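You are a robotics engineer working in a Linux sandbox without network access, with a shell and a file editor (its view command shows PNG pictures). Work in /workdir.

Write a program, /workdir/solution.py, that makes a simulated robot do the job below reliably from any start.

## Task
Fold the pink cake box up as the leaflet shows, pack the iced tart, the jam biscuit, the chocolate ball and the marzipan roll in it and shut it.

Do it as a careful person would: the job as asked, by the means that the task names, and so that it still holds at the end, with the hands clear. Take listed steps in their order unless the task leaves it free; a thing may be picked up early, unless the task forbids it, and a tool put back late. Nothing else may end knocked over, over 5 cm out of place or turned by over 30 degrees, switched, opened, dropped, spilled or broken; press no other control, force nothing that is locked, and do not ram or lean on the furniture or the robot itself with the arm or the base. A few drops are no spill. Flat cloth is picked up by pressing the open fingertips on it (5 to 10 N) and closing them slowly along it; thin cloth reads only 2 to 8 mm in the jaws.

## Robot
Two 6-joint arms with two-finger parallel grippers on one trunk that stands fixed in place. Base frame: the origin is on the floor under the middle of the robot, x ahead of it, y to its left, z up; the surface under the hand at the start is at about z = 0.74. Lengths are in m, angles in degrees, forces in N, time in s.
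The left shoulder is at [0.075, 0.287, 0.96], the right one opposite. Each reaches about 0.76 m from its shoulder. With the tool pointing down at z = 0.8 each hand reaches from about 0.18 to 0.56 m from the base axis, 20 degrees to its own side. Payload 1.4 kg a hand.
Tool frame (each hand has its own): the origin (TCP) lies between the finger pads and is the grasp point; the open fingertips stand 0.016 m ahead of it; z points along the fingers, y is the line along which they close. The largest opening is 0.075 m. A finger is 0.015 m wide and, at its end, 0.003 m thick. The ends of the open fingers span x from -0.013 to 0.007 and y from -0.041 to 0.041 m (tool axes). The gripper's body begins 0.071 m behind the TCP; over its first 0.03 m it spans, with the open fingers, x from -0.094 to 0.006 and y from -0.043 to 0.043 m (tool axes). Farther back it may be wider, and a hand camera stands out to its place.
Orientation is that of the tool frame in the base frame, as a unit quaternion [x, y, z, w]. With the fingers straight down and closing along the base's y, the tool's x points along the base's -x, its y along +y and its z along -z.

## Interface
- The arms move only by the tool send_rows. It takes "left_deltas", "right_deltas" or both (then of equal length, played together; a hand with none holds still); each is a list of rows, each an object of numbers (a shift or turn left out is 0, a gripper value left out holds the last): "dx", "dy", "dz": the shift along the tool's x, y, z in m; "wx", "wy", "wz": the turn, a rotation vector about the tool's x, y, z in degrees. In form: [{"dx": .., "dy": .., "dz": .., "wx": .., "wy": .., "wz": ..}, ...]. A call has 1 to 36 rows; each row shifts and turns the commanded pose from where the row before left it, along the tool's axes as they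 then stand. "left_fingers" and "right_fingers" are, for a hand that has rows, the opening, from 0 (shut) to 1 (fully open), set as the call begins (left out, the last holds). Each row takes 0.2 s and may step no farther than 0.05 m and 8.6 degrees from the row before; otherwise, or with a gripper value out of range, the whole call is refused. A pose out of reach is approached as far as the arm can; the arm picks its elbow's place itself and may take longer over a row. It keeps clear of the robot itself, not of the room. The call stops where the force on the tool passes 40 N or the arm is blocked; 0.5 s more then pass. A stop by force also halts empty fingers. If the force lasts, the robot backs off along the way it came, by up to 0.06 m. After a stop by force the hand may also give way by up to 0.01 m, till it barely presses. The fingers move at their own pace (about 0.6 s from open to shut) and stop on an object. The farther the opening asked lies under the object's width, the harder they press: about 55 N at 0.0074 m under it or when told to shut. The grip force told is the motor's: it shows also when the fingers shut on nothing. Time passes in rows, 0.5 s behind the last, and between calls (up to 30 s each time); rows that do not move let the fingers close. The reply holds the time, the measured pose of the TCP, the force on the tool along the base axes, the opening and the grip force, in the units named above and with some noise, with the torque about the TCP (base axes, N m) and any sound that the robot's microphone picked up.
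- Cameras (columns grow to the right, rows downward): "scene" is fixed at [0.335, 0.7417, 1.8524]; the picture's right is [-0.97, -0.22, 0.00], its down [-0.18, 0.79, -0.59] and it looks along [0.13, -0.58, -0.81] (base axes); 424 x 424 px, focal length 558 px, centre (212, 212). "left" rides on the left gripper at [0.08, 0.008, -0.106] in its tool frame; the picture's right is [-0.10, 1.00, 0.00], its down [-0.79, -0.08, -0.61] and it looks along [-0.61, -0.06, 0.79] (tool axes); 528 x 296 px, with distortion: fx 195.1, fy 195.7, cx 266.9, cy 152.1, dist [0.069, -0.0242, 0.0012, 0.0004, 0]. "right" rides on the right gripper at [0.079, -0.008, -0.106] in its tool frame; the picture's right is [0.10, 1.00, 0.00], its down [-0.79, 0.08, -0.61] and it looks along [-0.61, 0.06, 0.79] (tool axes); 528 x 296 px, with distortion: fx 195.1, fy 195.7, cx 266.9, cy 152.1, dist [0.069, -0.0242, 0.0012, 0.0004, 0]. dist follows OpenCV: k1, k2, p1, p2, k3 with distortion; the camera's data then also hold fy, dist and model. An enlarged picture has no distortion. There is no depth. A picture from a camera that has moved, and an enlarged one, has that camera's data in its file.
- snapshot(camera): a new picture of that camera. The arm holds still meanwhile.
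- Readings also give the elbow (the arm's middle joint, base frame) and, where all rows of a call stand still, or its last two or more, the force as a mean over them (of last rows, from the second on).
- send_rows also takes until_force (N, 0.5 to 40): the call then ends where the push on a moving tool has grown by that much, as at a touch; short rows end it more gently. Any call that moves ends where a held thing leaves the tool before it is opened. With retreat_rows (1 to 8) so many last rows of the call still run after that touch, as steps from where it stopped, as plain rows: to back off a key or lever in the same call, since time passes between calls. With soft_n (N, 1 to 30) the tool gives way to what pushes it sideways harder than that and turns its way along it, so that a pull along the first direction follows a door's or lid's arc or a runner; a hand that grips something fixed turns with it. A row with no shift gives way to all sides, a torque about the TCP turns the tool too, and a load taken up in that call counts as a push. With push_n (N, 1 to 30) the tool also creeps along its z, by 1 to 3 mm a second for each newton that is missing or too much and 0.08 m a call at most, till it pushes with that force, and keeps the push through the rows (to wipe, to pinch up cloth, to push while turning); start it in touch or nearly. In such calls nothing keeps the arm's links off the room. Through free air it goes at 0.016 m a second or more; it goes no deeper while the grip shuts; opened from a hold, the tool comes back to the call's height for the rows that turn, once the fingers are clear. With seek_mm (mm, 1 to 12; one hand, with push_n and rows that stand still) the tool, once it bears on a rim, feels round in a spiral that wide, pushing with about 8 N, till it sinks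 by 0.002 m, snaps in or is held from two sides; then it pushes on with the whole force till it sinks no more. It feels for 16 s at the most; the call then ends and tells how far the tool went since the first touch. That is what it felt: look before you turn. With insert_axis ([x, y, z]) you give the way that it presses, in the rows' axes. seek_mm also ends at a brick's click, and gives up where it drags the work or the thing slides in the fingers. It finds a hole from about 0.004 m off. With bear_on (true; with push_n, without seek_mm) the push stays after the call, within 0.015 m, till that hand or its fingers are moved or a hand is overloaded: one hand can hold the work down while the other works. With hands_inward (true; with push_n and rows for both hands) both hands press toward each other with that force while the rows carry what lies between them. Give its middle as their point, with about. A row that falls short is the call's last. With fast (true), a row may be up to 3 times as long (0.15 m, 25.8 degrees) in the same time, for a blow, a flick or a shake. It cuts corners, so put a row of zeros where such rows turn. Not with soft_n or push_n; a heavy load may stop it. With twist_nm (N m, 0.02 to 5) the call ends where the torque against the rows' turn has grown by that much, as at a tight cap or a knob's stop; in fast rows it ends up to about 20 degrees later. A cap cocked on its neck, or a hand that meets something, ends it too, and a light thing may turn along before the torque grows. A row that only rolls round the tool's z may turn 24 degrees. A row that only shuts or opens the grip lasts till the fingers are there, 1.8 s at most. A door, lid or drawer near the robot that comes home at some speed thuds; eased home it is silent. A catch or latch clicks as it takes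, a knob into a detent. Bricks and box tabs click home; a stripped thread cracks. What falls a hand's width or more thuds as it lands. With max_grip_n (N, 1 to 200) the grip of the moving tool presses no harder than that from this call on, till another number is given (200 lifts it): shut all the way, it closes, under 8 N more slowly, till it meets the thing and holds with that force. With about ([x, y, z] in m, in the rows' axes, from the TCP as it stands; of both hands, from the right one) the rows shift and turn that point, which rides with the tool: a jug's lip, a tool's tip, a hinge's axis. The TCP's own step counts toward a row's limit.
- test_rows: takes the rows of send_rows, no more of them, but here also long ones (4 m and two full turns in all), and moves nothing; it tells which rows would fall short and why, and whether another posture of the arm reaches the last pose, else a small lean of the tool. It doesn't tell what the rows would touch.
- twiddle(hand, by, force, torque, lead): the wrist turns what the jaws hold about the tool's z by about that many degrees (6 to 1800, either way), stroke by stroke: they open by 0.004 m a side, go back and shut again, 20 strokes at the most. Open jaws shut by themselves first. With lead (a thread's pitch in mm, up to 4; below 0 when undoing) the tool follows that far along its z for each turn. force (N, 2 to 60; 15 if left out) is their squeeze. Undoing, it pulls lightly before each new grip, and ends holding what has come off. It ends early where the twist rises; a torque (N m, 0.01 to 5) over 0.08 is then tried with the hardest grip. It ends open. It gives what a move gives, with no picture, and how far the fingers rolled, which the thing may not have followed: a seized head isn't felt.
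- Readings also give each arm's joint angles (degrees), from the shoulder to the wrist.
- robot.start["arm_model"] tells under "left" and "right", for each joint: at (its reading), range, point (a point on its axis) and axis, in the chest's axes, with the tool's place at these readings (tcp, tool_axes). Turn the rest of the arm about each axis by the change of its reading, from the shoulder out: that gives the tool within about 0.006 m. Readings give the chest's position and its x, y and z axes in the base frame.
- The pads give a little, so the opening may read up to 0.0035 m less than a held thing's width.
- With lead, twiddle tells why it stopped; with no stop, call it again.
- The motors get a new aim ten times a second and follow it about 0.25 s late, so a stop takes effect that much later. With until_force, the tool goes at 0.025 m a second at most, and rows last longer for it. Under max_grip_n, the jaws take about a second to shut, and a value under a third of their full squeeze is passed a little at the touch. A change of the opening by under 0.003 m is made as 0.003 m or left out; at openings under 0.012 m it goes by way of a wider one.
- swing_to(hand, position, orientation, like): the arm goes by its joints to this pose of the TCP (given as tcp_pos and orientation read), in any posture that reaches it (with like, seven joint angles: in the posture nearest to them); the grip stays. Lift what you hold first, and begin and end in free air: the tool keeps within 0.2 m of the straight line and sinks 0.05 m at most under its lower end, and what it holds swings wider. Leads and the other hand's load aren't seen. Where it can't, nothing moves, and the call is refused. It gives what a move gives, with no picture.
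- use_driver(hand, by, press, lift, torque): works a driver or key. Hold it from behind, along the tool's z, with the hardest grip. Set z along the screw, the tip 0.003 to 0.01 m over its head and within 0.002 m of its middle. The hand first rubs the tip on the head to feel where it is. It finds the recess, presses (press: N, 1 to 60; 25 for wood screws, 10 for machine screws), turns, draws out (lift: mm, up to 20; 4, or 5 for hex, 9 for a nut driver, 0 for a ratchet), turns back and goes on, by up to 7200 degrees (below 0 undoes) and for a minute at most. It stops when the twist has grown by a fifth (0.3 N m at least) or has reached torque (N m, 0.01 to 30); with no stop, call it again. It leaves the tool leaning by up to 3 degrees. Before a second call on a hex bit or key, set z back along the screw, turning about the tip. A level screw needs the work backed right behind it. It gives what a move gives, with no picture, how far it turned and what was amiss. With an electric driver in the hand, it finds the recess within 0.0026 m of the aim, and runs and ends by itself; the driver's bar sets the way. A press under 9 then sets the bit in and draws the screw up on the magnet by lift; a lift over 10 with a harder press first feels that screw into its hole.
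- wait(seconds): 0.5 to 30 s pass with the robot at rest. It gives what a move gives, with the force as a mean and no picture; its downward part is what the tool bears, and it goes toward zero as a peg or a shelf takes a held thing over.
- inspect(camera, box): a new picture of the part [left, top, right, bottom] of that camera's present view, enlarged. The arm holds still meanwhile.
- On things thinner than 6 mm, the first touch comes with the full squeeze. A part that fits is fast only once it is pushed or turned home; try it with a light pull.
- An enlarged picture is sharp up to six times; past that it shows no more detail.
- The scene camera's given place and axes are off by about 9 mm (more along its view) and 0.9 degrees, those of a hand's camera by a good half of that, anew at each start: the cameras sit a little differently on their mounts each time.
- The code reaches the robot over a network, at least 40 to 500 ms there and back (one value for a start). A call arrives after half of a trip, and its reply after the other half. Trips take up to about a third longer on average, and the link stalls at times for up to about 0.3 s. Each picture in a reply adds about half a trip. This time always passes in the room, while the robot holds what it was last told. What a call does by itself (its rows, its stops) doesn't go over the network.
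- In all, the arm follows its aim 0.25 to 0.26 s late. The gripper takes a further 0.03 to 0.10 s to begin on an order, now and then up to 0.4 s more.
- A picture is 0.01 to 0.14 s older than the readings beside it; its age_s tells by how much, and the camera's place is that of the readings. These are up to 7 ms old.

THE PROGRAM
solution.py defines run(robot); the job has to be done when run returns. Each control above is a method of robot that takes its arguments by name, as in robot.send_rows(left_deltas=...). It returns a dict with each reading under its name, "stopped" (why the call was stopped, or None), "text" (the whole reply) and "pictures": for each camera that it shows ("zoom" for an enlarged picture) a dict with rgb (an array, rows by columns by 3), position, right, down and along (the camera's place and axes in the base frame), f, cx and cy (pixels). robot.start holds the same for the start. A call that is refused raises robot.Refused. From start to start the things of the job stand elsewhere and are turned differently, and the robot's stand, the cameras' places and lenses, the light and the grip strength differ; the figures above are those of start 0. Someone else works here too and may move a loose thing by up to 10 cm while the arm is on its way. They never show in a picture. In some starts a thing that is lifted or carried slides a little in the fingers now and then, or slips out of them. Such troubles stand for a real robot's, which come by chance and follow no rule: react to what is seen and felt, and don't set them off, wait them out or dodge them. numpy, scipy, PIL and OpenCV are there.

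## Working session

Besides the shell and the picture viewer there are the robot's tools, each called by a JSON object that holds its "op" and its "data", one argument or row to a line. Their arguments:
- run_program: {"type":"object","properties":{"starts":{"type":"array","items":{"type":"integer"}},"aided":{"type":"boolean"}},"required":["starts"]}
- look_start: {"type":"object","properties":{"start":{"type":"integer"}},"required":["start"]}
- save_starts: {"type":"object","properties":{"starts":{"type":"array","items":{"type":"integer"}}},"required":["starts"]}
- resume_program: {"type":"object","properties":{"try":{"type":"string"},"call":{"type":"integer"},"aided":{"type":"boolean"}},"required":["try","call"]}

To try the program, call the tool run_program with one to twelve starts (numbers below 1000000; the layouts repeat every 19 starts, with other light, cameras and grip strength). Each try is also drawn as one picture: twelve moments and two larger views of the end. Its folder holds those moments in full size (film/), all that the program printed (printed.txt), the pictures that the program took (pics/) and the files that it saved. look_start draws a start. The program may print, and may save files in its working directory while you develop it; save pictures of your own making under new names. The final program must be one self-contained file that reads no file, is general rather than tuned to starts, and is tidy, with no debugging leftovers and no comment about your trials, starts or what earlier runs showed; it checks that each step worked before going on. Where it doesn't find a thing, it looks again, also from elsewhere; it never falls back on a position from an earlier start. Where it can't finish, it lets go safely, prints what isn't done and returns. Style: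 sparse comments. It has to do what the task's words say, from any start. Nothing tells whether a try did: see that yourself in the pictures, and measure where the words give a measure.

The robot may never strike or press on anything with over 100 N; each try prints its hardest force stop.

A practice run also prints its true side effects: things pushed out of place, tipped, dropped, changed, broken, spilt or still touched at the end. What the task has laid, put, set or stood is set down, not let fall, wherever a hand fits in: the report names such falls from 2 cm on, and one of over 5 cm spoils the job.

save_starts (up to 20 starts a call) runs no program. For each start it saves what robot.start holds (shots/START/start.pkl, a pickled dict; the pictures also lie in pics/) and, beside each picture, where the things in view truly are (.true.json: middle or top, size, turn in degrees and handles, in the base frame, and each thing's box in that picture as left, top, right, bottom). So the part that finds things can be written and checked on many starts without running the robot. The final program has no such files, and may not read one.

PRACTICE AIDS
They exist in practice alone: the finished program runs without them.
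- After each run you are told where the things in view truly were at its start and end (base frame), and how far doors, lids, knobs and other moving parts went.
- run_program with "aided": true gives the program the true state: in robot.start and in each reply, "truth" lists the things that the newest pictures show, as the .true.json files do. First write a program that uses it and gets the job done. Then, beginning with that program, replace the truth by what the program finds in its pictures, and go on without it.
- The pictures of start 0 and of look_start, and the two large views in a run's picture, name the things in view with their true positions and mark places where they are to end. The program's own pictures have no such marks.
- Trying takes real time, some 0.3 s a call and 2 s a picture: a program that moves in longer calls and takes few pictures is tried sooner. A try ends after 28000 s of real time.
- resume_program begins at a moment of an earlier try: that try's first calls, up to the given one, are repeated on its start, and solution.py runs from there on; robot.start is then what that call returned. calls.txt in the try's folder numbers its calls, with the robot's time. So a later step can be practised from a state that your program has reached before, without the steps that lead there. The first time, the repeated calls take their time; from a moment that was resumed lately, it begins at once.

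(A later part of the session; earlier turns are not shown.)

View /workdir/tmp/b.png

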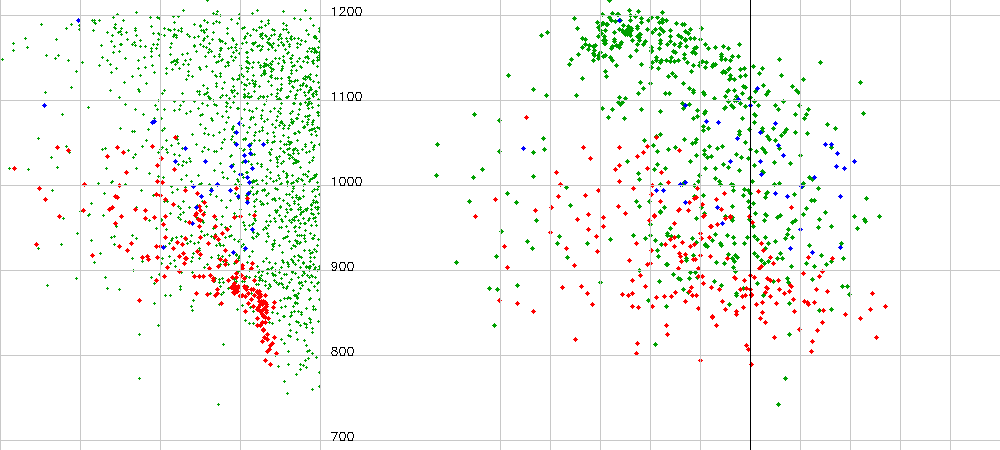

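```bash
cd /workdir && cat src/a_geometry.py && cat src/c_rig.py
```

```text
"""Folds the roll-end cake box, packs the four cakes and shuts it. Lengths are in mm, angles in degrees."""
from itertools import product

import cv2
import numpy as np
from scipy.ndimage import gaussian_filter1d, map_coordinates
from scipy.spatial.distance import cdist
from scipy.spatial.transform import Rotation

X, Y, Z = np.eye(3)
O = np.zeros(3)
DOWN = np.diag([-1.0, 1.0, -1.0])
TABLE = 740.0


class Failure(Exception):
    pass


def vec(*values):
    return np.array(values, float)


def unit(v):
    return np.asarray(v, float) / np.linalg.norm(v)


def turn(rotvec):
    return cv2.Rodrigues(np.radians(np.asarray(rotvec, float)))[0]


def rot(axis, angle):
    return turn(unit(axis) * angle)


def rotvec(R):
    return np.degrees(Rotation.from_matrix(R).as_rotvec())


def heading(angle):
    return rot(Z, angle) @ X


def bearing(v):
    return np.degrees(np.arctan2(v[1], v[0]))


def wrap(angle, period=360):
    return (angle + period / 2) % period - period / 2


# ---------------------------------------------------------------- arm kinematics; a pose is (fingertips, tool axes)

TIP = vec(0, 0, 16)
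JOINT_RANGE = np.array([[-148, 173], [-88, 118], [32, 175], [-88, 88], [2, 178], [-118, 118]], float)
JOINT_STIFFNESS = vec(80, 80, 80, 10, 10, 10) * 1000
UPPER_ARM, FOREARM, ELBOW_BEND = 264.0, 252.3, np.radians(13.77)


def shoulder(side):
    return vec(60, 300 * side, 960)


def inverse(side, tip, R):
    wrist = tip - 43.8 * R[:, 0] - 182.4 * R[:, 2] - shoulder(side)
    out = heading(bearing(wrist))
    z = R[:, 2]
    pitch = np.arctan2(z @ out, z[2]) % (2 * np.pi)
    r, h = wrist @ out - 20 - 74 * np.sin(pitch), wrist[2] - 74 * np.cos(pitch)
    c = (r * r + h * h - UPPER_ARM ** 2 - FOREARM ** 2) / (2 * UPPER_ARM * FOREARM)
    elbow = np.arccos(np.clip(c, -1, 1))
    q2 = np.arctan2(r, h) - np.arctan2(FOREARM * np.sin(elbow), UPPER_ARM + FOREARM * np.cos(elbow))
    q3 = elbow + ELBOW_BEND
    x = out * np.cos(pitch) - Z * np.sin(pitch)
    roll = np.arctan2(np.cross(x, R[:, 0]) @ z, x @ R[:, 0])
    lean = np.arcsin(np.clip(z @ np.cross(Z, out), -1, 1))
    return np.degrees([-side * np.arctan2(out[1], out[0]), q2, q3, pitch - q2 - q3,
                       np.pi / 2 + side * lean, -side * roll])


def links(side, joints):
    """The pose, and a point on each joint's axis and that axis."""
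    q = np.radians(joints)
    out = heading(-side * joints[0])
    across = vec(-out[1], out[0], 0)
    link = lambda a: out * np.sin(a) + Z * np.cos(a)
    pitch = q[1] + q[2] + q[3]
    p2 = shoulder(side) + 20 * out
    p3 = p2 + UPPER_ARM * link(q[1])
    p4 = p3 + FOREARM * link(q[1] + q[2] - ELBOW_BEND)
    p5 = p4 + 74 * link(pitch)
    lean = side * (q[4] - np.pi / 2)
    x0, z = link(pitch + np.pi / 2), link(pitch) * np.cos(lean) + across * np.sin(lean)
    x = rot(z, -side * joints[5]) @ x0
    points = np.array([shoulder(side), p2, p3, p4, p5, p5])
    axes = np.array([-side * Z, across, across, across, -side * x0, -side * z])
    return p5 + 43.8 * x + 182.4 * z, np.c_[x, np.cross(z, x), z], points, axes


def forward(side, joints):
    return links(side, joints)[:2]


def jacobian(side, joints):
    tip, _, points, axes = links(side, joints)
    return np.c_[np.cross(axes, tip - points), axes].T


def joint_margin(joints):
    return min(np.min(joints - JOINT_RANGE[:, 0]), np.min(JOINT_RANGE[:, 1] - joints))


HAND_BALLS = np.array([[-50, 0, -155], [-80, 54, -84], [-80, -54, -84], [85, 0, -134], [15, 0, -120],
                       [-12, 55, -55], [-12, -55, -55], [0, 30, -10], [0, -30, -10]], float)
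BALL_RADII = vec(50, 20, 20, 36, 22, 28, 24, 22, 14, 14, 14, 8, 12, 12, 8, 8)


def arm_balls(side, joints):
    """The centres of balls that cover the arm from the elbow on."""
    tip, R, (_, _, elbow, wrist, hub, _), axes = links(side, joints)
    motor = 75 * side * axes[4]
    return np.r_[np.linspace(elbow, wrist, 4), [(wrist + hub) / 2 + motor, hub + motor, hub], tip + HAND_BALLS @ R.T]


def hand_distance(points, opening):
    """How far points, given in the tool's axes from the fingertips, are from the fingers, gripper and camera."""
    x, y, height = points[:, 0], np.abs(points[:, 1]), -points[:, 2]
    fingers = np.max([x - 7, 0.6 * (-x - 7 - 1.4 * height), opening / 2 - y, y - opening / 2 - 2.5 - 0.3 * height,
                      -height, height - 63], 0)
    body = np.max([x - 7, -x - 94, y - 40 - 0.27 * opening, 63 - height], 0)
    return np.min([fingers, body, np.linalg.norm(points - [80, 0, -130], axis=1) - 30], 0)


# ---------------------------------------------------------------- the box; x points to the lid, y to the left

CARD = 1.5
HALF_DEPTH, HALF_WIDTH, HEIGHT = 58.5, 90.8, 52.0
EAR = [(60, 88.5), (60, 138.5), (64.5, 142.5), (93, 142.5), (106.5, 118), (109, 88.5)]
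WING = [(112.5, 82.4), (114.5, 91), (120, 100), (133, 112), (146, 120), (158, 125.5), (202.5, 125.5), (217.5, 82.4)]


def mirrored(half):
    return half + [(x, -y) for x, y in half[::-1]]


def scaled(outline, sx, sy):
    return [(x * sx, y * sy) for x, y in outline]


# Each panel: its parent, a point on its crease, the crease's axis and its outline on the flat blank.
PANELS = {
    'floor': (None, O, X, mirrored([(-58.5, 90.8), (58.5, 90.8)])),
    'front': ('floor', -58.5 * X, Y, mirrored([(-100.2, 3), (-103, 7.4), (-110.5, 10.5), (-110.5, 88.5), (-58.5, 88.5)])),
    'back': ('floor', 58.5 * X, -Y, mirrored([(58.5, 88.5), (110.7, 88.5)])),
    'lid': ('back', 110.7 * X, -Y, mirrored([(110.7, 82.4), (223.5, 82.4)])),
    'tuck': ('lid', 223.5 * X, -Y, mirrored([(223.5, 78), (247, 78), (256, 76), (263, 71), (267.5, 64), (269.5, 55)])),
}
for _name, _s in (('left', 1), ('right', -1)):
    for _part, _parent, _y, _outline in (
            ('outer', 'floor', 90.8, [(-58.5, 90.8), (-58.5, 142.8), (58.5, 142.8), (58.5, 90.8)]),
            ('top', _name + ' outer', 142.8, [(-55.5, 142.8), (-55.5, 147.6), (55.5, 147.6), (55.5, 142.8)]),
            ('inner', _name + ' top', 147.6, [(-55.5, 147.6), (-52.7, 197.2), (52.7, 197.2), (55.5, 147.6)]),
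            ('front ear', 'front', 88.5, scaled(EAR, -1, 1)),
            ('back ear', 'back', 88.5, EAR),
            ('wing', 'lid', 82.4, WING)):
        PANELS[f'{_name} {_part}'] = (_parent, _y * _s * Y, _s * X, scaled(_outline, 1, _s))
FLAPS = list(PANELS)[1:]


def panel_frames(angles):
    """Where each panel's flat coordinates lie in the box's frame, for the angles of FLAPS."""
    frames = {'floor': (CARD / 2 * Z, np.eye(3))}
    for name, angle in zip(FLAPS, angles):
        parent, point, axis, _ = PANELS[name]
        (o, R), Q = frames[parent], turn(axis * angle)
        frames[name] = (o + R @ (point - Q @ point), R @ Q)
    return frames


def rim_points(step):
    points, tangents, owners = [], [], []
    for i, (_, _, _, outline) in enumerate(PANELS.values()):
        corners = np.c_[outline, np.zeros(len(outline))]
        for a, b in zip(corners, np.roll(corners, -1, 0)):
            n = int(np.ceil(np.linalg.norm(b - a) / step))
            points += [a + (b - a) * k / n for k in range(n)]
            tangents += [(b - a) / n] * n
            owners += [i] * n
    return np.array(points), np.array(tangents), np.array(owners)


def face_points(step):
    grid = np.mgrid[-110:270:step, -192:197:step].reshape(2, -1).T.astype(float)
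    inside = [(x, y, 0, i) for i, panel in enumerate(PANELS.values()) for x, y in grid
              if cv2.pointPolygonTest(np.float32(panel[3]), (x, y), True) > 1]
    return np.array(inside)[:, :3], np.array(inside)[:, 3].astype(int)


RIM, RIM_STEP, RIM_OWNER = rim_points(5)
FACE, FACE_OWNER = face_points(16)


def place(angles, points, owners):
    origins, axes = map(np.array, zip(*panel_frames(angles).values()))
    return origins[owners] + np.einsum('nij,nj->ni', axes[owners], points), axes[owners]


# ---------------------------------------------------------------- the robot and what it knows

BOX, ANGLES = slice(0, 3), slice(3, 3 + len(FLAPS))
FINGER_APEXES = np.array([[3, -38.75, -2.3], [3, 38.75, -2.3]])


class Arm:
    def __init__(self, name, start):
        self.name, self.side = name, 1 if name == 'left' else -1
        first = ANGLES.stop + (12 if self.side < 0 else 0)
        self.offsets, self.mount_errors = slice(first, first + 6), slice(first + 6, first + 12)
        self.read(start)
        self.command = self.reading
        self.looked_from = self.joints
        self.calibrations = 0
        (tip, R), picture = self.reading, Picture(start['pictures'][name])
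        self.mount = R.T @ (picture.position - tip), R.T @ picture.axes

    def read(self, reply):
        R = Rotation.from_quat(reply[self.name + '_orientation']).as_matrix()
        self.reading = np.array(reply[self.name + '_tcp_pos']) * 1000 + R @ TIP, R
        self.joints = inverse(self.side, *self.reading)
        self.width = reply[self.name + '_width'] * 1000

    def camera_mount(self, state):
        errors = state[self.mount_errors]
        return self.mount[0] + errors[:3], turn(errors[3:]) @ self.mount[1]

    def camera(self, state):
        tip, R = forward(self.side, self.joints + state[self.offsets])
        position, axes = self.camera_mount(state)
        return tip + R @ position, R @ axes


def box_frame(state):
    return vec(state[0], state[1], TABLE), rot(Z, state[2])


def rows_between(start, goal, step, swing):
    """Rows that take the fingertips straight to the goal, each with the pose it ends in."""
    (tip0, R0), (tip1, R1) = start, goal
    w = rotvec(R0.T @ R1)
    n = max(1, int(np.ceil(max(np.linalg.norm(tip1 - tip0) / step, np.linalg.norm(w) / swing))))
    poses = [(tip0 + (tip1 - tip0) * k / n, R0 @ turn(w * k / n)) for k in range(n + 1)]
    rows = []
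    for (a, A), (b, B) in zip(poses, poses[1:]):
        shift = A.T @ (b - B @ TIP - a + A @ TIP) / 1000
        rows.append((dict(zip(('dx', 'dy', 'dz', 'wx', 'wy', 'wz'), map(float, (*shift, *w / n)))), (b, B)))
    return rows


class Rig:
    """Keeps one Kalman estimate of the box's pose, its flaps' angles and each arm's joint and camera errors."""

    def __init__(self, robot):
        self.robot = robot
        self.left, self.right = self.arms = [Arm(name, robot.start) for name in ('left', 'right')]
        self.state = np.zeros(ANGLES.stop + 24)
        arm_errors = [1.2, 1.2, 1.2, 1.8, 1.8, 1.8, 4, 4, 4, 0.35, 0.35, 0.35]
        self.covariance = np.diag(vec(100, 100, 30, *[0.05] * len(FLAPS), *arm_errors * 2) ** 2)
        self.stopped = None

    def angle(self, flap):
        return self.state[ANGLES][FLAPS.index(flap)]

    def doubt(self, flap):
        return np.sqrt(np.diag(self.covariance)[ANGLES][FLAPS.index(flap)])

    def assume(self, index, value, doubt):
        self.state[index] = value
        self.covariance[index, :] = self.covariance[:, index] = 0
        self.covariance[index, index] = doubt ** 2

    def expect(self, flap, angle, doubt):
        self.assume(ANGLES.start + FLAPS.index(flap), angle, doubt)

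    def loosen(self, shift, yaw):
        self.covariance[BOX, BOX] += np.diag([shift, shift, yaw]) ** 2

    def angles(self, shape):
        return [shape.get(flap, angle) for flap, angle in zip(FLAPS, self.state[ANGLES])]

    def on(self, panel, point, shape=None):
        """Where a point of the flat blank lies in the box's frame, as it's folded now or with some other angles."""
        o, R = panel_frames(self.angles(shape or {}))[panel]
        return o + R @ point

    def to_world(self, point, R):
        o, B = box_frame(self.state)
        return o + B @ point, B @ R

    def pose(self, arm):
        """Where the fingertips truly are, in the base frame."""
        return forward(arm.side, arm.joints + self.state[arm.offsets])

    def where(self, arm, at=O):
        (o, B), (tip, R) = box_frame(self.state), self.pose(arm)
        return B.T @ (tip + R @ at - o)

    def aim_world(self, arm, point, R, force=O, at=O):
        """The command that brings the tool's point `at` there and lets it push with that force."""
        joints = inverse(arm.side, point - R @ at, R)
        torques = jacobian(arm.side, joints).T @ np.r_[force, np.cross(R @ at, force)]
        return forward(arm.side, joints - self.state[arm.offsets] + np.degrees(torques / JOINT_STIFFNESS))

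    def aim(self, arm, point, R, force=O, at=O):
        return self.aim_world(arm, *self.to_world(point, R), box_frame(self.state)[1] @ force, at)

    def push(self, arm):
        """The force that the joints' deflection tells of, in the box's axes."""
        weights = 1 / vec(6, 8, 7, 0.7, 0.7, 0.7)
        torques = JOINT_STIFFNESS * np.radians(inverse(arm.side, *arm.command) - arm.joints)
        J = jacobian(arm.side, arm.joints)[:3]
        return box_frame(self.state)[1].T @ np.linalg.lstsq(J.T * weights[:, None], weights * torques, rcond=None)[0]

    def take(self, reply):
        for arm in self.arms:
            arm.read(reply)
        self.stopped = reply['stopped'] or ('out of reach' if 'out of reach' in reply['text'] else None)
        self.clicked = 'click' in reply['text']
        return reply

    def run(self, paths, step=25, swing=7.5, openings=None, pause=0, **options):
        """Plays the arms' lists of commands together; tells whether they ran to their end."""
        plans = {}
        for arm, path in paths.items():
            plans[arm] = []
            for start, goal in zip([arm.command] + path, path or [arm.command]):
                plans[arm] += rows_between(start, goal, step, swing)
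        length = max(map(len, plans.values())) + pause
        for first in range(0, length, 36):
            arguments = dict(options)
            for arm, plan in plans.items():
                plan += [({'dx': 0.0}, plan[-1][1])] * (length - len(plan))
                arguments[arm.name + '_deltas'] = [row for row, _ in plan[first:first + 36]]
                arm.command = plan[first:first + 36][-1][1]
            for arm, opening in (openings or {}).items():
                arguments[arm.name + '_fingers'] = float(np.clip(opening / 75, 0, 1))
            self.take(self.robot.send_rows(**arguments))
            if self.stopped:
                for arm in plans:
                    arm.command = arm.reading
                return False
        return True

    def move(self, arm, *path, opening=None, **options):
        return self.run({arm: list(path)}, openings=None if opening is None else {arm: opening}, **options)

    def wait(self, seconds):
        self.take(self.robot.wait(seconds=seconds))

    def transit(self, arm, goal, height):
        """Commands that rise to a height over the table, swing over by the joints and come down on the goal."""
        ends = [(vec(*tip[:2], max(tip[2], TABLE + height)), R) for tip, R in (arm.command, goal)]
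        first, last = (inverse(arm.side, *pose) for pose in ends)
        path = [ends[0]]
        n = int(np.ceil(max(np.abs(last - first).max() / 14, np.linalg.norm(ends[1][0] - ends[0][0]) / 70, 1)))
        for k in range(1, n + 1):
            tip, R = forward(arm.side, first + (last - first) * k / n)
            path.append((vec(*tip[:2], max(tip[2], TABLE + height)), R))
        return [pose for before, pose in zip([arm.command] + path, path + [goal])
                if np.linalg.norm(pose[0] - before[0]) + np.linalg.norm(pose[1] - before[1]) > 1e-3]

    def snapshot(self, arm):
        picture = Picture(self.robot.snapshot(camera=arm.name)['pictures'][arm.name])
        R = picture.axes @ arm.mount[1].T
        arm.joints = inverse(arm.side, picture.position - R @ arm.mount[0], R)
        moved = np.minimum(np.abs(arm.joints - arm.looked_from) / 25, 1)
        self.covariance[arm.offsets, arm.offsets] += np.diag(0.04 * moved + 0.002)
        arm.looked_from = arm.joints
        if arm.width > 74 and arm.calibrations < 4:
            self.calibrate(arm, picture)
        return picture

    def linearise(self, function, indices):
        J = np.zeros((len(function(self.state)), len(self.state)))
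        for i in indices:
            J[:, i] = (function(self.state + 0.01 * np.eye(len(self.state))[i]) - function(self.state)) / 0.01
        return J

    def calibrate(self, arm, picture):
        """Learns how the camera sits from where it sees the open fingertips."""
        def apexes(state):
            position, axes = arm.camera_mount(state)
            return picture.project((FINGER_APEXES - position) @ axes).ravel()

        seen = picture.fingertips(picture.project((FINGER_APEXES - arm.mount[0]) @ arm.mount[1]))
        if seen is None:
            return
        J = self.linearise(apexes, np.r_[arm.mount_errors])
        spread, surprise = J @ self.covariance @ J.T + 0.8 ** 2 * np.eye(4), seen.ravel() - apexes(self.state)
        if surprise @ np.linalg.solve(spread, surprise) < 20:
            gain = self.covariance @ J.T @ np.linalg.inv(spread)
            self.state = self.state + gain @ surprise
            self.covariance = self.covariance - gain @ J @ self.covariance
            arm.calibrations += 1

    def view(self, arm, state=None):
        """The camera's pose in the box's frame."""
        state = self.state if state is None else state
        (o, B), (position, axes) = box_frame(state), arm.camera(state)
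        return B.T @ (position - o), B.T @ axes

    def register(self, arm, picture, spans=(20, 12, 6, 4, 3, 3), needed=25):
        """Updates the estimate from a picture if the box is found in it about where it's expected."""
        position, axes = self.view(arm)

        def seen(state):
            p, R = self.view(arm, state)
            return np.r_[p - position, rotvec(R @ axes.T), state[ANGLES] - self.state[ANGLES]]

        J = self.linearise(seen, np.r_[BOX, ANGLES, arm.offsets, arm.mount_errors])
        spread = J @ self.covariance @ J.T + np.diag(np.r_[[0.3] * 3, [0.1] * 3, [0.01] * len(FLAPS)]) ** 2
        change, left, inliers = fit_box(picture, position, axes, self.state[ANGLES], spread, spans)
        mask = picture.silhouette(position + change[:3], turn(change[3:6]) @ axes, self.state[ANGLES] + change[6:])
        core = cv2.erode(mask, np.ones((5, 5), np.uint8)) > 0
        around = cv2.dilate(mask, np.ones((41, 41), np.uint8)) > cv2.dilate(mask, np.ones((7, 7), np.uint8))
        self.quality = inliers, np.sum(picture.pink & around) / max(np.sum(picture.pink & core), 1), \
            np.sum((picture.evidence < 0) & core) / max(np.sum(picture.pink & core), 1)
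        if inliers < needed or self.quality[1] > 0.06:
            return False
        gain = self.covariance @ J.T @ np.linalg.inv(spread)
        self.state = self.state + gain @ change
        self.covariance = self.covariance - gain @ (spread - left) @ gain.T
        return True

    def scan(self, arm, picture, flap, low, high):
        """Sets a flap to the angle that suits the picture best."""
        view, index = self.view(arm), FLAPS.index(flap)
        candidates = np.arange(low, high + 1, 5.0)
        scores = np.array([picture.agreement(*view, np.where(np.arange(len(FLAPS)) == index, a, self.state[ANGLES]))
                           for a in candidates])
        good = candidates[scores > scores.max() - 40]
        self.expect(flap, good[np.argmin(np.abs(good - self.angle(flap)))], max(5, np.ptp(good) / 2))

    def recover(self, arm, picture, reach, yaws, others=()):
        """Searches a picture for a box that isn't where it was expected."""
        before = self.state, self.covariance
        others = [(p, p.position, p.axes) for p in others]
        best, best_score = before, -np.inf
        for pose in search_box([(picture, *arm.camera(self.state))] + others, self.state[ANGLES], self.state[BOX], reach, yaws):
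            self.state, self.covariance = before[0].copy(), before[1].copy()
            for i in range(3):
                self.assume(i, pose[i], (20, 20, 8)[i])
            if self.register(arm, picture, (30, 20, 12, 6, 4, 3, 3), 50):
                o, B = box_frame(self.state)
                views = [(picture, *self.view(arm))] + [(p, B.T @ (position - o), B.T @ axes) for p, position, axes in others]
                score = sum(p.agreement(position, axes, self.state[ANGLES]) for p, position, axes in views)
                if score > best_score:
                    best, best_score = (self.state, self.covariance), score
        self.state, self.covariance = best
        return best is not before

    def look(self, arm, scans=()):
        picture = self.snapshot(arm)
        for flap, low, high in scans:
            self.scan(arm, picture, flap, low, high)
        return self.register(arm, picture) or self.recover(arm, picture, 132, self.state[2] + np.arange(-48, 49, 6))
```

```bash
cd /workdir && cat src/d_hands.py src/e_fold.py && cat solution.py && cat dev/harness.py dev/design.py lg.sh
```

```text
# ---------------------------------------------------------------- choosing how to stand, and simple moves

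def hand(yaw, toward=X, lean=0):
    """Tool axes, fingers down: the camera behind the heading yaw, the tips swung by lean toward a direction."""
    return rot(np.cross(toward, Z), lean) @ rot(Z, yaw) @ DOWN


def pad(R, direction, opening=75):
    """The tool's point at the end of the finger pad that lies toward a direction."""
    return np.sign(R[:, 1] @ direction) * opening / 2 * Y


def lower_corner(R):
    return np.clip(-60 * R[2, 0], -5, 5) * X


class Stance:
    """One way to hold a hand while its point `at` visits points of the box's frame."""

    def __init__(self, arm, R, points, opening=0, at=O, cost=0, **details):
        self.arm, self.R, self.points, self.opening, self.at, self.cost = arm, R, points, opening, at, cost
        self.__dict__.update(details)


class Hands(Rig):
    AMPLE = 40

    def other(self, arm):
        return self.right if arm is self.left else self.left

    def standing_rim(self, shapes=({},), without=()):
        keep = ~np.isin(RIM_OWNER, [list(PANELS).index(name) for name in without])
        points = np.vstack([place(self.angles(shape), RIM[keep], RIM_OWNER[keep])[0] for shape in shapes])
        return points[points[:, 2] > 5]

    def rate(self, stance, rim):
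        """Gives a stance its least room, in mm, to the joints' ends, the trunk and the card."""
        side, room, balls = stance.arm.side, self.AMPLE, []
        for point in stance.points:
            tip = point - stance.R @ stance.at
            joints = inverse(side, *self.to_world(tip, stance.R))
            room = min(room, 4 * joint_margin(joints), 4 * (148 - joints[2]))
            if room <= 0:
                break
            balls.append(arm_balls(side, joints))
            room = min(room, np.min(balls[-1][3:, 0] - BALL_RADII[3:]) - 160,
                       4 * np.min(hand_distance((rim - tip) @ stance.R, stance.opening), initial=99))
        stance.room, stance.balls = room, np.array(balls)
        return room > 0

    def shortlist(self, stances, rim, count):
        return sorted((s for s in stances if self.rate(s, rim)), key=lambda s: s.cost - s.room)[:count]

    def choose(self, stances, rim):
        best = self.shortlist(stances, rim, 1)
        if not best:
            raise Failure('no hand reaches the box there')
        return best[0]

    def choose_pair(self, works, work_rim, holds, hold_rim):
        """The two stances, one for each hand, that leave the most room."""
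        best, best_score = None, -np.inf
        works = self.shortlist(works, work_rim, 40)
        holds = self.shortlist([s for s in holds if any(s.arm is not w.arm for w in works)], hold_rim, 400)
        for work in works:
            for hold in holds:
                room, cost = min(work.room, hold.room), work.cost + hold.cost
                if hold.arm is not work.arm and room - cost > best_score:
                    gaps = cdist(work.balls.reshape(-1, 3), hold.balls.reshape(-1, 3))
                    gaps -= np.add.outer(np.tile(BALL_RADII, len(work.balls)), np.tile(BALL_RADII, len(hold.balls)))
                    room = min(room, gaps.min() - 10)
                    if room > 0 and room - cost > best_score:
                        best, best_score = (work, hold), room - cost
                        self.note_pair = room, gaps.min()
        if best is None:
            raise Failure('the two hands have no room to work together')
        return best

    def outward(self, arm, point):
        o, B = box_frame(self.state)
        return B.T @ unit((o + B @ point - shoulder(arm.side)) * [1, 1, 0])

    def pins(self, spots, arms=None):
        """Stances that hold the card down with the shut fingers."""
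        for arm, spot in product(arms or self.arms, spots):
            away = bearing(self.outward(arm, spot))
            for roll, (lean, skew) in product(range(-90, 91, 30), [(0, 0), *product((14, 28, 38), (-40, 0, 40))]):
                R = hand(away + roll, heading(away + skew), lean)
                yield Stance(arm, R, [spot, spot + 70 * Z], at=lower_corner(R), cost=lean / 4 + abs(roll) / 30)

    def travel(self, arm, goal, opening, height=110):
        return self.move(arm, *self.transit(arm, goal, height), opening=opening, step=40, swing=8.2)

    def safe_height(self):
        return np.max(self.standing_rim()[:, 2], initial=40) + 30

    def go(self, stance, *points, force=O, at=None, **options):
        at = stance.at if at is None else at
        return self.move(stance.arm, *[self.aim(stance.arm, p, stance.R, force, at) for p in points], **options)

    def park(self, arm):
        self.travel(arm, (vec(300, 460 if arm is self.left else -300, 950), DOWN), None, self.safe_height())

    def hover(self, stance, point, scans=()):
        """Goes to a point by the box with open fingers and checks from there where the box is."""
        arm = stance.arm
        for _ in range(3):
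            self.travel(arm, self.aim(arm, point, stance.R, at=stance.at), 75, self.safe_height())
            if not self.look(arm, scans):
                raise Failure('the box is lost from sight')
            if np.linalg.norm(self.where(arm, stance.at) - point) < 15:
                return
        raise Failure(f'the {arm.name} hand does not get to the box')

    def press(self, stance, force=18):
        spot = stance.points[0] + CARD * Z
        self.hover(stance, spot + 70 * Z)
        self.go(stance, spot + 60 * Z, opening=0, pause=1)
        self.go(stance, spot + 10 * Z, step=20)
        self.move(stance.arm, *[self.aim(stance.arm, spot, stance.R, -f * Z, stance.at) for f in (0, force)], step=5)

    def rise(self, arm, height=70, opening=None):
        tip, R = self.pose(arm)
        top = vec(*tip[:2], max(tip[2], TABLE + height))
        self.move(arm, self.aim_world(arm, tip, R), self.aim_world(arm, top, R), opening=opening)
# ---------------------------------------------------------------- folding

FLOOR_SPOTS = [vec(x, y, 0) for x in (-30, 35) for y in (-70, -20, 20, 70)]


def family(flap):
    return [flap] + [name for child, panel in PANELS.items() if panel[0] == flap for name in family(child)]


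class Folder(Hands):
    def drag(self, goal, force=6):
        """Slides the flat blank's middle to a place (x, y)."""
        pin = self.choose(self.pins([O], [self.left]), self.standing_rim())
        self.press(pin, force)
        spot, shift = self.where(pin.arm, pin.at) * [1, 1, 0] + CARD * Z, np.r_[goal - self.state[:2], 0]
        self.state[:2] = goal
        self.go(pin, spot, force=force * (0.5 * box_frame(self.state)[1].T @ unit(shift) - Z), step=12, pause=1)
        self.rise(pin.arm, opening=None)
        self.loosen(10, 5)
        self.hover(pin, spot + 70 * Z)

    def edge_stances(self, panel, edges, outward, shapes, arms):
        """Stances that keep an open finger's pad against an edge while its panel goes through some shapes."""
        for arm, edge, way, lean in product(arms, edges, (90, -90), (0, -8, 8, -16, 16, -24, 24, -32, 32)):
            R = rot(outward, lean) @ hand(bearing(outward) + way, -outward, 5)
            points = [edge + 10 * outward, edge + 50 * Z] + [self.on(panel, edge, shape) for shape in shapes]
            yield Stance(arm, R, points, 75, pad(R, outward) + lower_corner(R), abs(lean) / 2,
                         panel=panel, edge=edge, outward=outward)

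    def pry(self, work, shape, top, press=4.5):
        """Pushes the pad against a flat flap's edge and takes the edge up by friction."""
        arm, outward = work.arm, work.outward
        on_arc = lambda angle: self.on(work.panel, work.edge, shape(angle)) - CARD / 2 * Z
        start = on_arc(0) + 7 * outward
        self.hover(work, start + 45 * Z)
        self.go(work, start + 9 * Z, step=15)
        self.look(arm)
        self.move(arm, self.aim(arm, start, work.R, -3 * Z, work.at),
                  self.aim(arm, on_arc(0), work.R, -press * outward - 3 * Z, work.at), step=5)
        self.note('in', arm, work.at)
        self.go(work, *map(on_arc, np.arange(0, top + 1, 5)), force=-press * outward, step=6)
        self.note('up', arm, work.at)
        self.go(work, on_arc(top) + 8 * outward, start + 10 * outward + on_arc(top) * Z)
        for flap, angle in shape(top).items():
            self.expect(flap, max(0.58 * angle - 8, 0), 0.3 * angle)
        self.loosen(2, 1)

    def stand_up(self, work, shape, top, press=3, overlap=18):
        """Takes a flap that stands a little off the table by its edge, well up the finger's pad, and raises it."""
        arm, edge = work.arm, self.on(work.panel, work.edge)
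        at = work.at - min(overlap, edge[2] - 4) * Z
        on_arc = lambda angle: self.on(work.panel, work.edge, shape(angle))
        first = min(range(top), key=lambda angle: abs(on_arc(angle)[2] - edge[2]))
        path = [self.aim(arm, edge + 15 * work.outward, work.R, at=at)]
        for angle in np.linspace(first, top, 14):
            force = -press * np.clip((75 - angle) / 30, 0, 1) * work.outward
            path.append(self.aim(arm, on_arc(angle), work.R, force, at))
        self.move(arm, *path, step=12)
        for flap, angle in shape(top).items():
            self.expect(flap, angle, 10)

    def note(self, *a):
        pass

    def plan_front(self):
        shape = lambda angle: {'front': angle}
        edges = [vec(-110.5, y, 0) for y in (-65, -35, 35, 65)]
        works = self.edge_stances('front', edges, -X, [shape(90), shape(140)], self.arms)
        spots = [spot for spot in FLOOR_SPOTS if spot[0] > 0]
        return self.choose_pair(works, self.standing_rim(without=family('front')), self.pins(spots), self.standing_rim([shape(90), shape(140)]))

    def fold_front(self):
        shape = lambda angle: {'front': angle}
        work, pin = self.plan_front()
        arm = work.arm
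        self.press(pin)
        self.pry(work, shape, 55)
        self.look(arm, [('front', 0, 60)])
        self.note('rest', arm, work.at)
        self.stand_up(work, shape, 85)
        self.note('raised', arm, work.at)
        spot = vec(-58.5 - 35, work.edge[1], -CARD / 2)
        self.go(work, *[self.on('front', spot, shape(a)) for a in range(95, 146, 10)], step=10)
        self.wait(8)
        self.note('over', arm, work.at)
        self.go(work, *[self.on('front', spot, shape(a)) for a in range(130, 60, -20)])
        self.rise(arm, 100)
        self.expect('front', 86, 10)
        self.look(arm, [('front', 0, 120)])
        self.note('done', arm)
        self.rise(pin.arm)


import sys; sys.path.insert(0,'/workdir/dev')
from harness import *
def pinch(g,arm,way,flap,edge,out,N,squeeze,t,swing=8):
    ax=np.cross(out,Z); R0=hand(bearing(out)+way); R=rot(ax,-1.2)@R0
    e=g.on(flap,edge)*[1,1,0]
    mid=e+5*out-37.5*out+.75*Z
    st=Stance(arm,R,[mid],75)
    g.hover(st,mid+55*Z,[(flap,0,50)]); g.go(st,mid+9*Z,step=15); g.look(arm)
    g.go(st,mid,step=5); g.go(st,mid,force=-N*Z,step=5)
    w=70-squeeze
    g.move(arm,opening=w,pause=2)
    at=pad(R,-out,arm.width+4); anchor=g.where(arm,at); anchor[2]=1.5
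    Rr=rot(ax,t)@R0
    g.move(arm,g.aim(arm,anchor,Rr,-N*Z,at),swing=swing); g.note(f't{t}',arm,at)
    g.wait(2); g.note('held',arm,at)
    g.move(arm,g.aim(arm,anchor+2*Z,Rr,O,at),opening=75); g.move(arm,g.aim(arm,anchor+40*Z,Rr,O,at)); g.note('rest',arm,at)
    g.expect(flap,g.robot.truth[tname(flap)]['now'],5); g.loosen(3,2)
@guard
def run(robot):
    g=dev(Folder)(robot); L,R=g.left,g.right
    t=g.robot.truth['pink cake box']
    for i,v in enumerate((t['centre'][0]*1000,t['centre'][1]*1000,t['yaw']+90)): g.assume(i,v,(8,8,2)[i])
    g.park(R); g.park(L)
    for flap,edge,out,way in (('front',vec(-110.5,40,0),-X,90),('left inner',vec(0,197.2,0),Y,-90)):
        for k in range(3):
            pinch(g,L,way,flap,edge,out,22,7,32)
            if flap!='front': g.expect('left top',g.robot.truth[tname('left top')]['now'],5)
from dbg import *
import traceback,os
class Wrap:
    def __init__(s,robot): s._r=robot; s.start=robot.start; s.Refused=robot.Refused; s.n=0; s.truth={}; s.seen=[]; s.t=0; s.eat(robot.start)
    def eat(s,r):
        if 'truth' in r:
            s.seen=[t['name'].replace('pink cake box ','') for t in r['truth']]
            for n,t in zip(s.seen,r['truth']): s.truth[n]=t
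        s.t=r.get('t',s.t); return r
    def __getattr__(s,k):
        f=getattr(s._r,k)
        def g(**kw):
            s.n+=1; r=s.eat(f(**kw))
            if k not in('snapshot','inspect'):
                ex=[l[:210] for l in r['text'].split('\n') if not l.startswith(('left_','right_','t:','chest','left joints','right joints','stops so','stopped: None','stopped: no'))]
                if ex: log('  #',s.n,ex)
            return r
        return g
def dev(Base):
    class Dev(Base):
        verbose=True
        def note(s,tag,arm=None,at=O):
            if not s.verbose: return
            r=s.robot
            if arm is not None and r.truth and s.last!=r.n: r.snapshot(camera=arm.name)
            a=' '.join(f"{short(f)}={r.truth[tname(f)]['now']:.0f}({s.angle(f):.0f})" for f in FLAPS if tname(f) in r.seen and (abs(r.truth[tname(f)]['now'])>2 or abs(s.angle(f))>2))
            b=r.truth.get('pink cake box')
            log(f'{r.n} {r.t:.0f}s {tag}',*([arm.name[0],s.where(arm,at),'f',s.push(arm),f'w{arm.width:.0f}'] if arm else []),'|',a,'|',*([np.array([b['centre'][0]*1e3,b['centre'][1]*1e3,wrap(b['yaw']+90)]).astype(int),f"tilt{b['tilt']}"*(b['tilt']>0)] if b else []),np.rint(s.state[BOX]).astype(int))
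        last=-1
        def look(s,arm,*a,**k):
            p0=s.where(arm); ok=Base.look(s,arm,*a,**k); s.last=s.robot.n; d=np.linalg.norm(s.where(arm)-p0)
            if not ok or d>6 or s.quality[0]<50: log(f'  look#{s.robot.n} {arm.name[0]} ok={ok} shift {d:.1f} q',s.quality[0],np.round(s.quality[1:],2).tolist())
            os.makedirs('ov',exist_ok=True); cv2.imwrite(f'ov/{s.robot.n:03d}.jpg',overlay(s.pic,*s.view(arm),s.state[ANGLES]))
            return ok
        def choose_pair(s,*a):
            w,p=Base.choose_pair(s,*a); log('  pair',show(w),'|',show(p),np.rint(s.note_pair)); return w,p
        def snapshot(s,arm):
            s.pic=Base.snapshot(s,arm); return s.pic
        def ck(s,name):
            d={k:v for k,v in s.__dict__.items() if k not in('robot','pic')}
            pickle.dump((d,s.robot.n,s.robot.truth),open(f'ck_{name}.pkl','wb')); log(f'== ck {name} call {s.robot.n} t {s.robot.t}')
        def film(s,size=450,p=None):
            c=s.scene0; d=(box_frame(s.state)[0]+[0,0,50] if p is None else p)-c.position; u,v=c.project(d@c.axes); r=c.focal[0]*size/2/(d@c.axes[:,2])
            u,v=np.clip([u,v],r,424-r); z=s.robot.inspect(camera='scene',box=[float(x) for x in(u-r,v-r,u+r,v+r)])['pictures']['zoom']
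            os.makedirs('ov',exist_ok=True); cv2.imwrite(f'ov/{s.robot.n:03d}z.jpg',z['rgb'][:,:,::-1])
    def make(robot,ck=None):
        w=Wrap(robot)
        if ck is None:
            g=Dev(w); g.scene0=Picture(robot.start['pictures']['scene']); return g
        g=Dev.__new__(Dev); d,w.n,w.truth=pickle.load(open(ck,'rb')); g.__dict__.update(d); g.robot=w; return g
    return make
def guard(f):
    def run(robot):
        try: f(robot)
        except Exception: log(traceback.format_exc()[-700:])
    return run
from dbg import *
import json
class Fake:
    start=pickle.load(open('/workdir/shots/0/start.pkl','rb'))
def rig(x=375,y=235,yaw=30,**k):
    g=Job(Fake()) if 'Job' in globals() else Folder(Fake()); g.state[:3]=x,y,yaw
    for f in FLAPS:
        if short(f) in k: g.expect(f,k[short(f)],1)
    return g
def boxes():
    for s in range(19):
        for c in ('scene','left'):
            t=[t for t in json.load(open(f'/workdir/shots/{s}/pics/000_{c}.true.json'))['things'] if t['name']=='pink cake box']
            if t: yield s,t[0]['centre'][0]*1000,t[0]['centre'][1]*1000,wrap(t[0]['yaw']+90); break
#!/bin/bash
# last N run logs
for d in $(ls /workdir/runs | tail -${1:-1}); do echo "=== $d"; cat /workdir/runs/$d/log.txt | cut -c1-${2:-260}; done
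```

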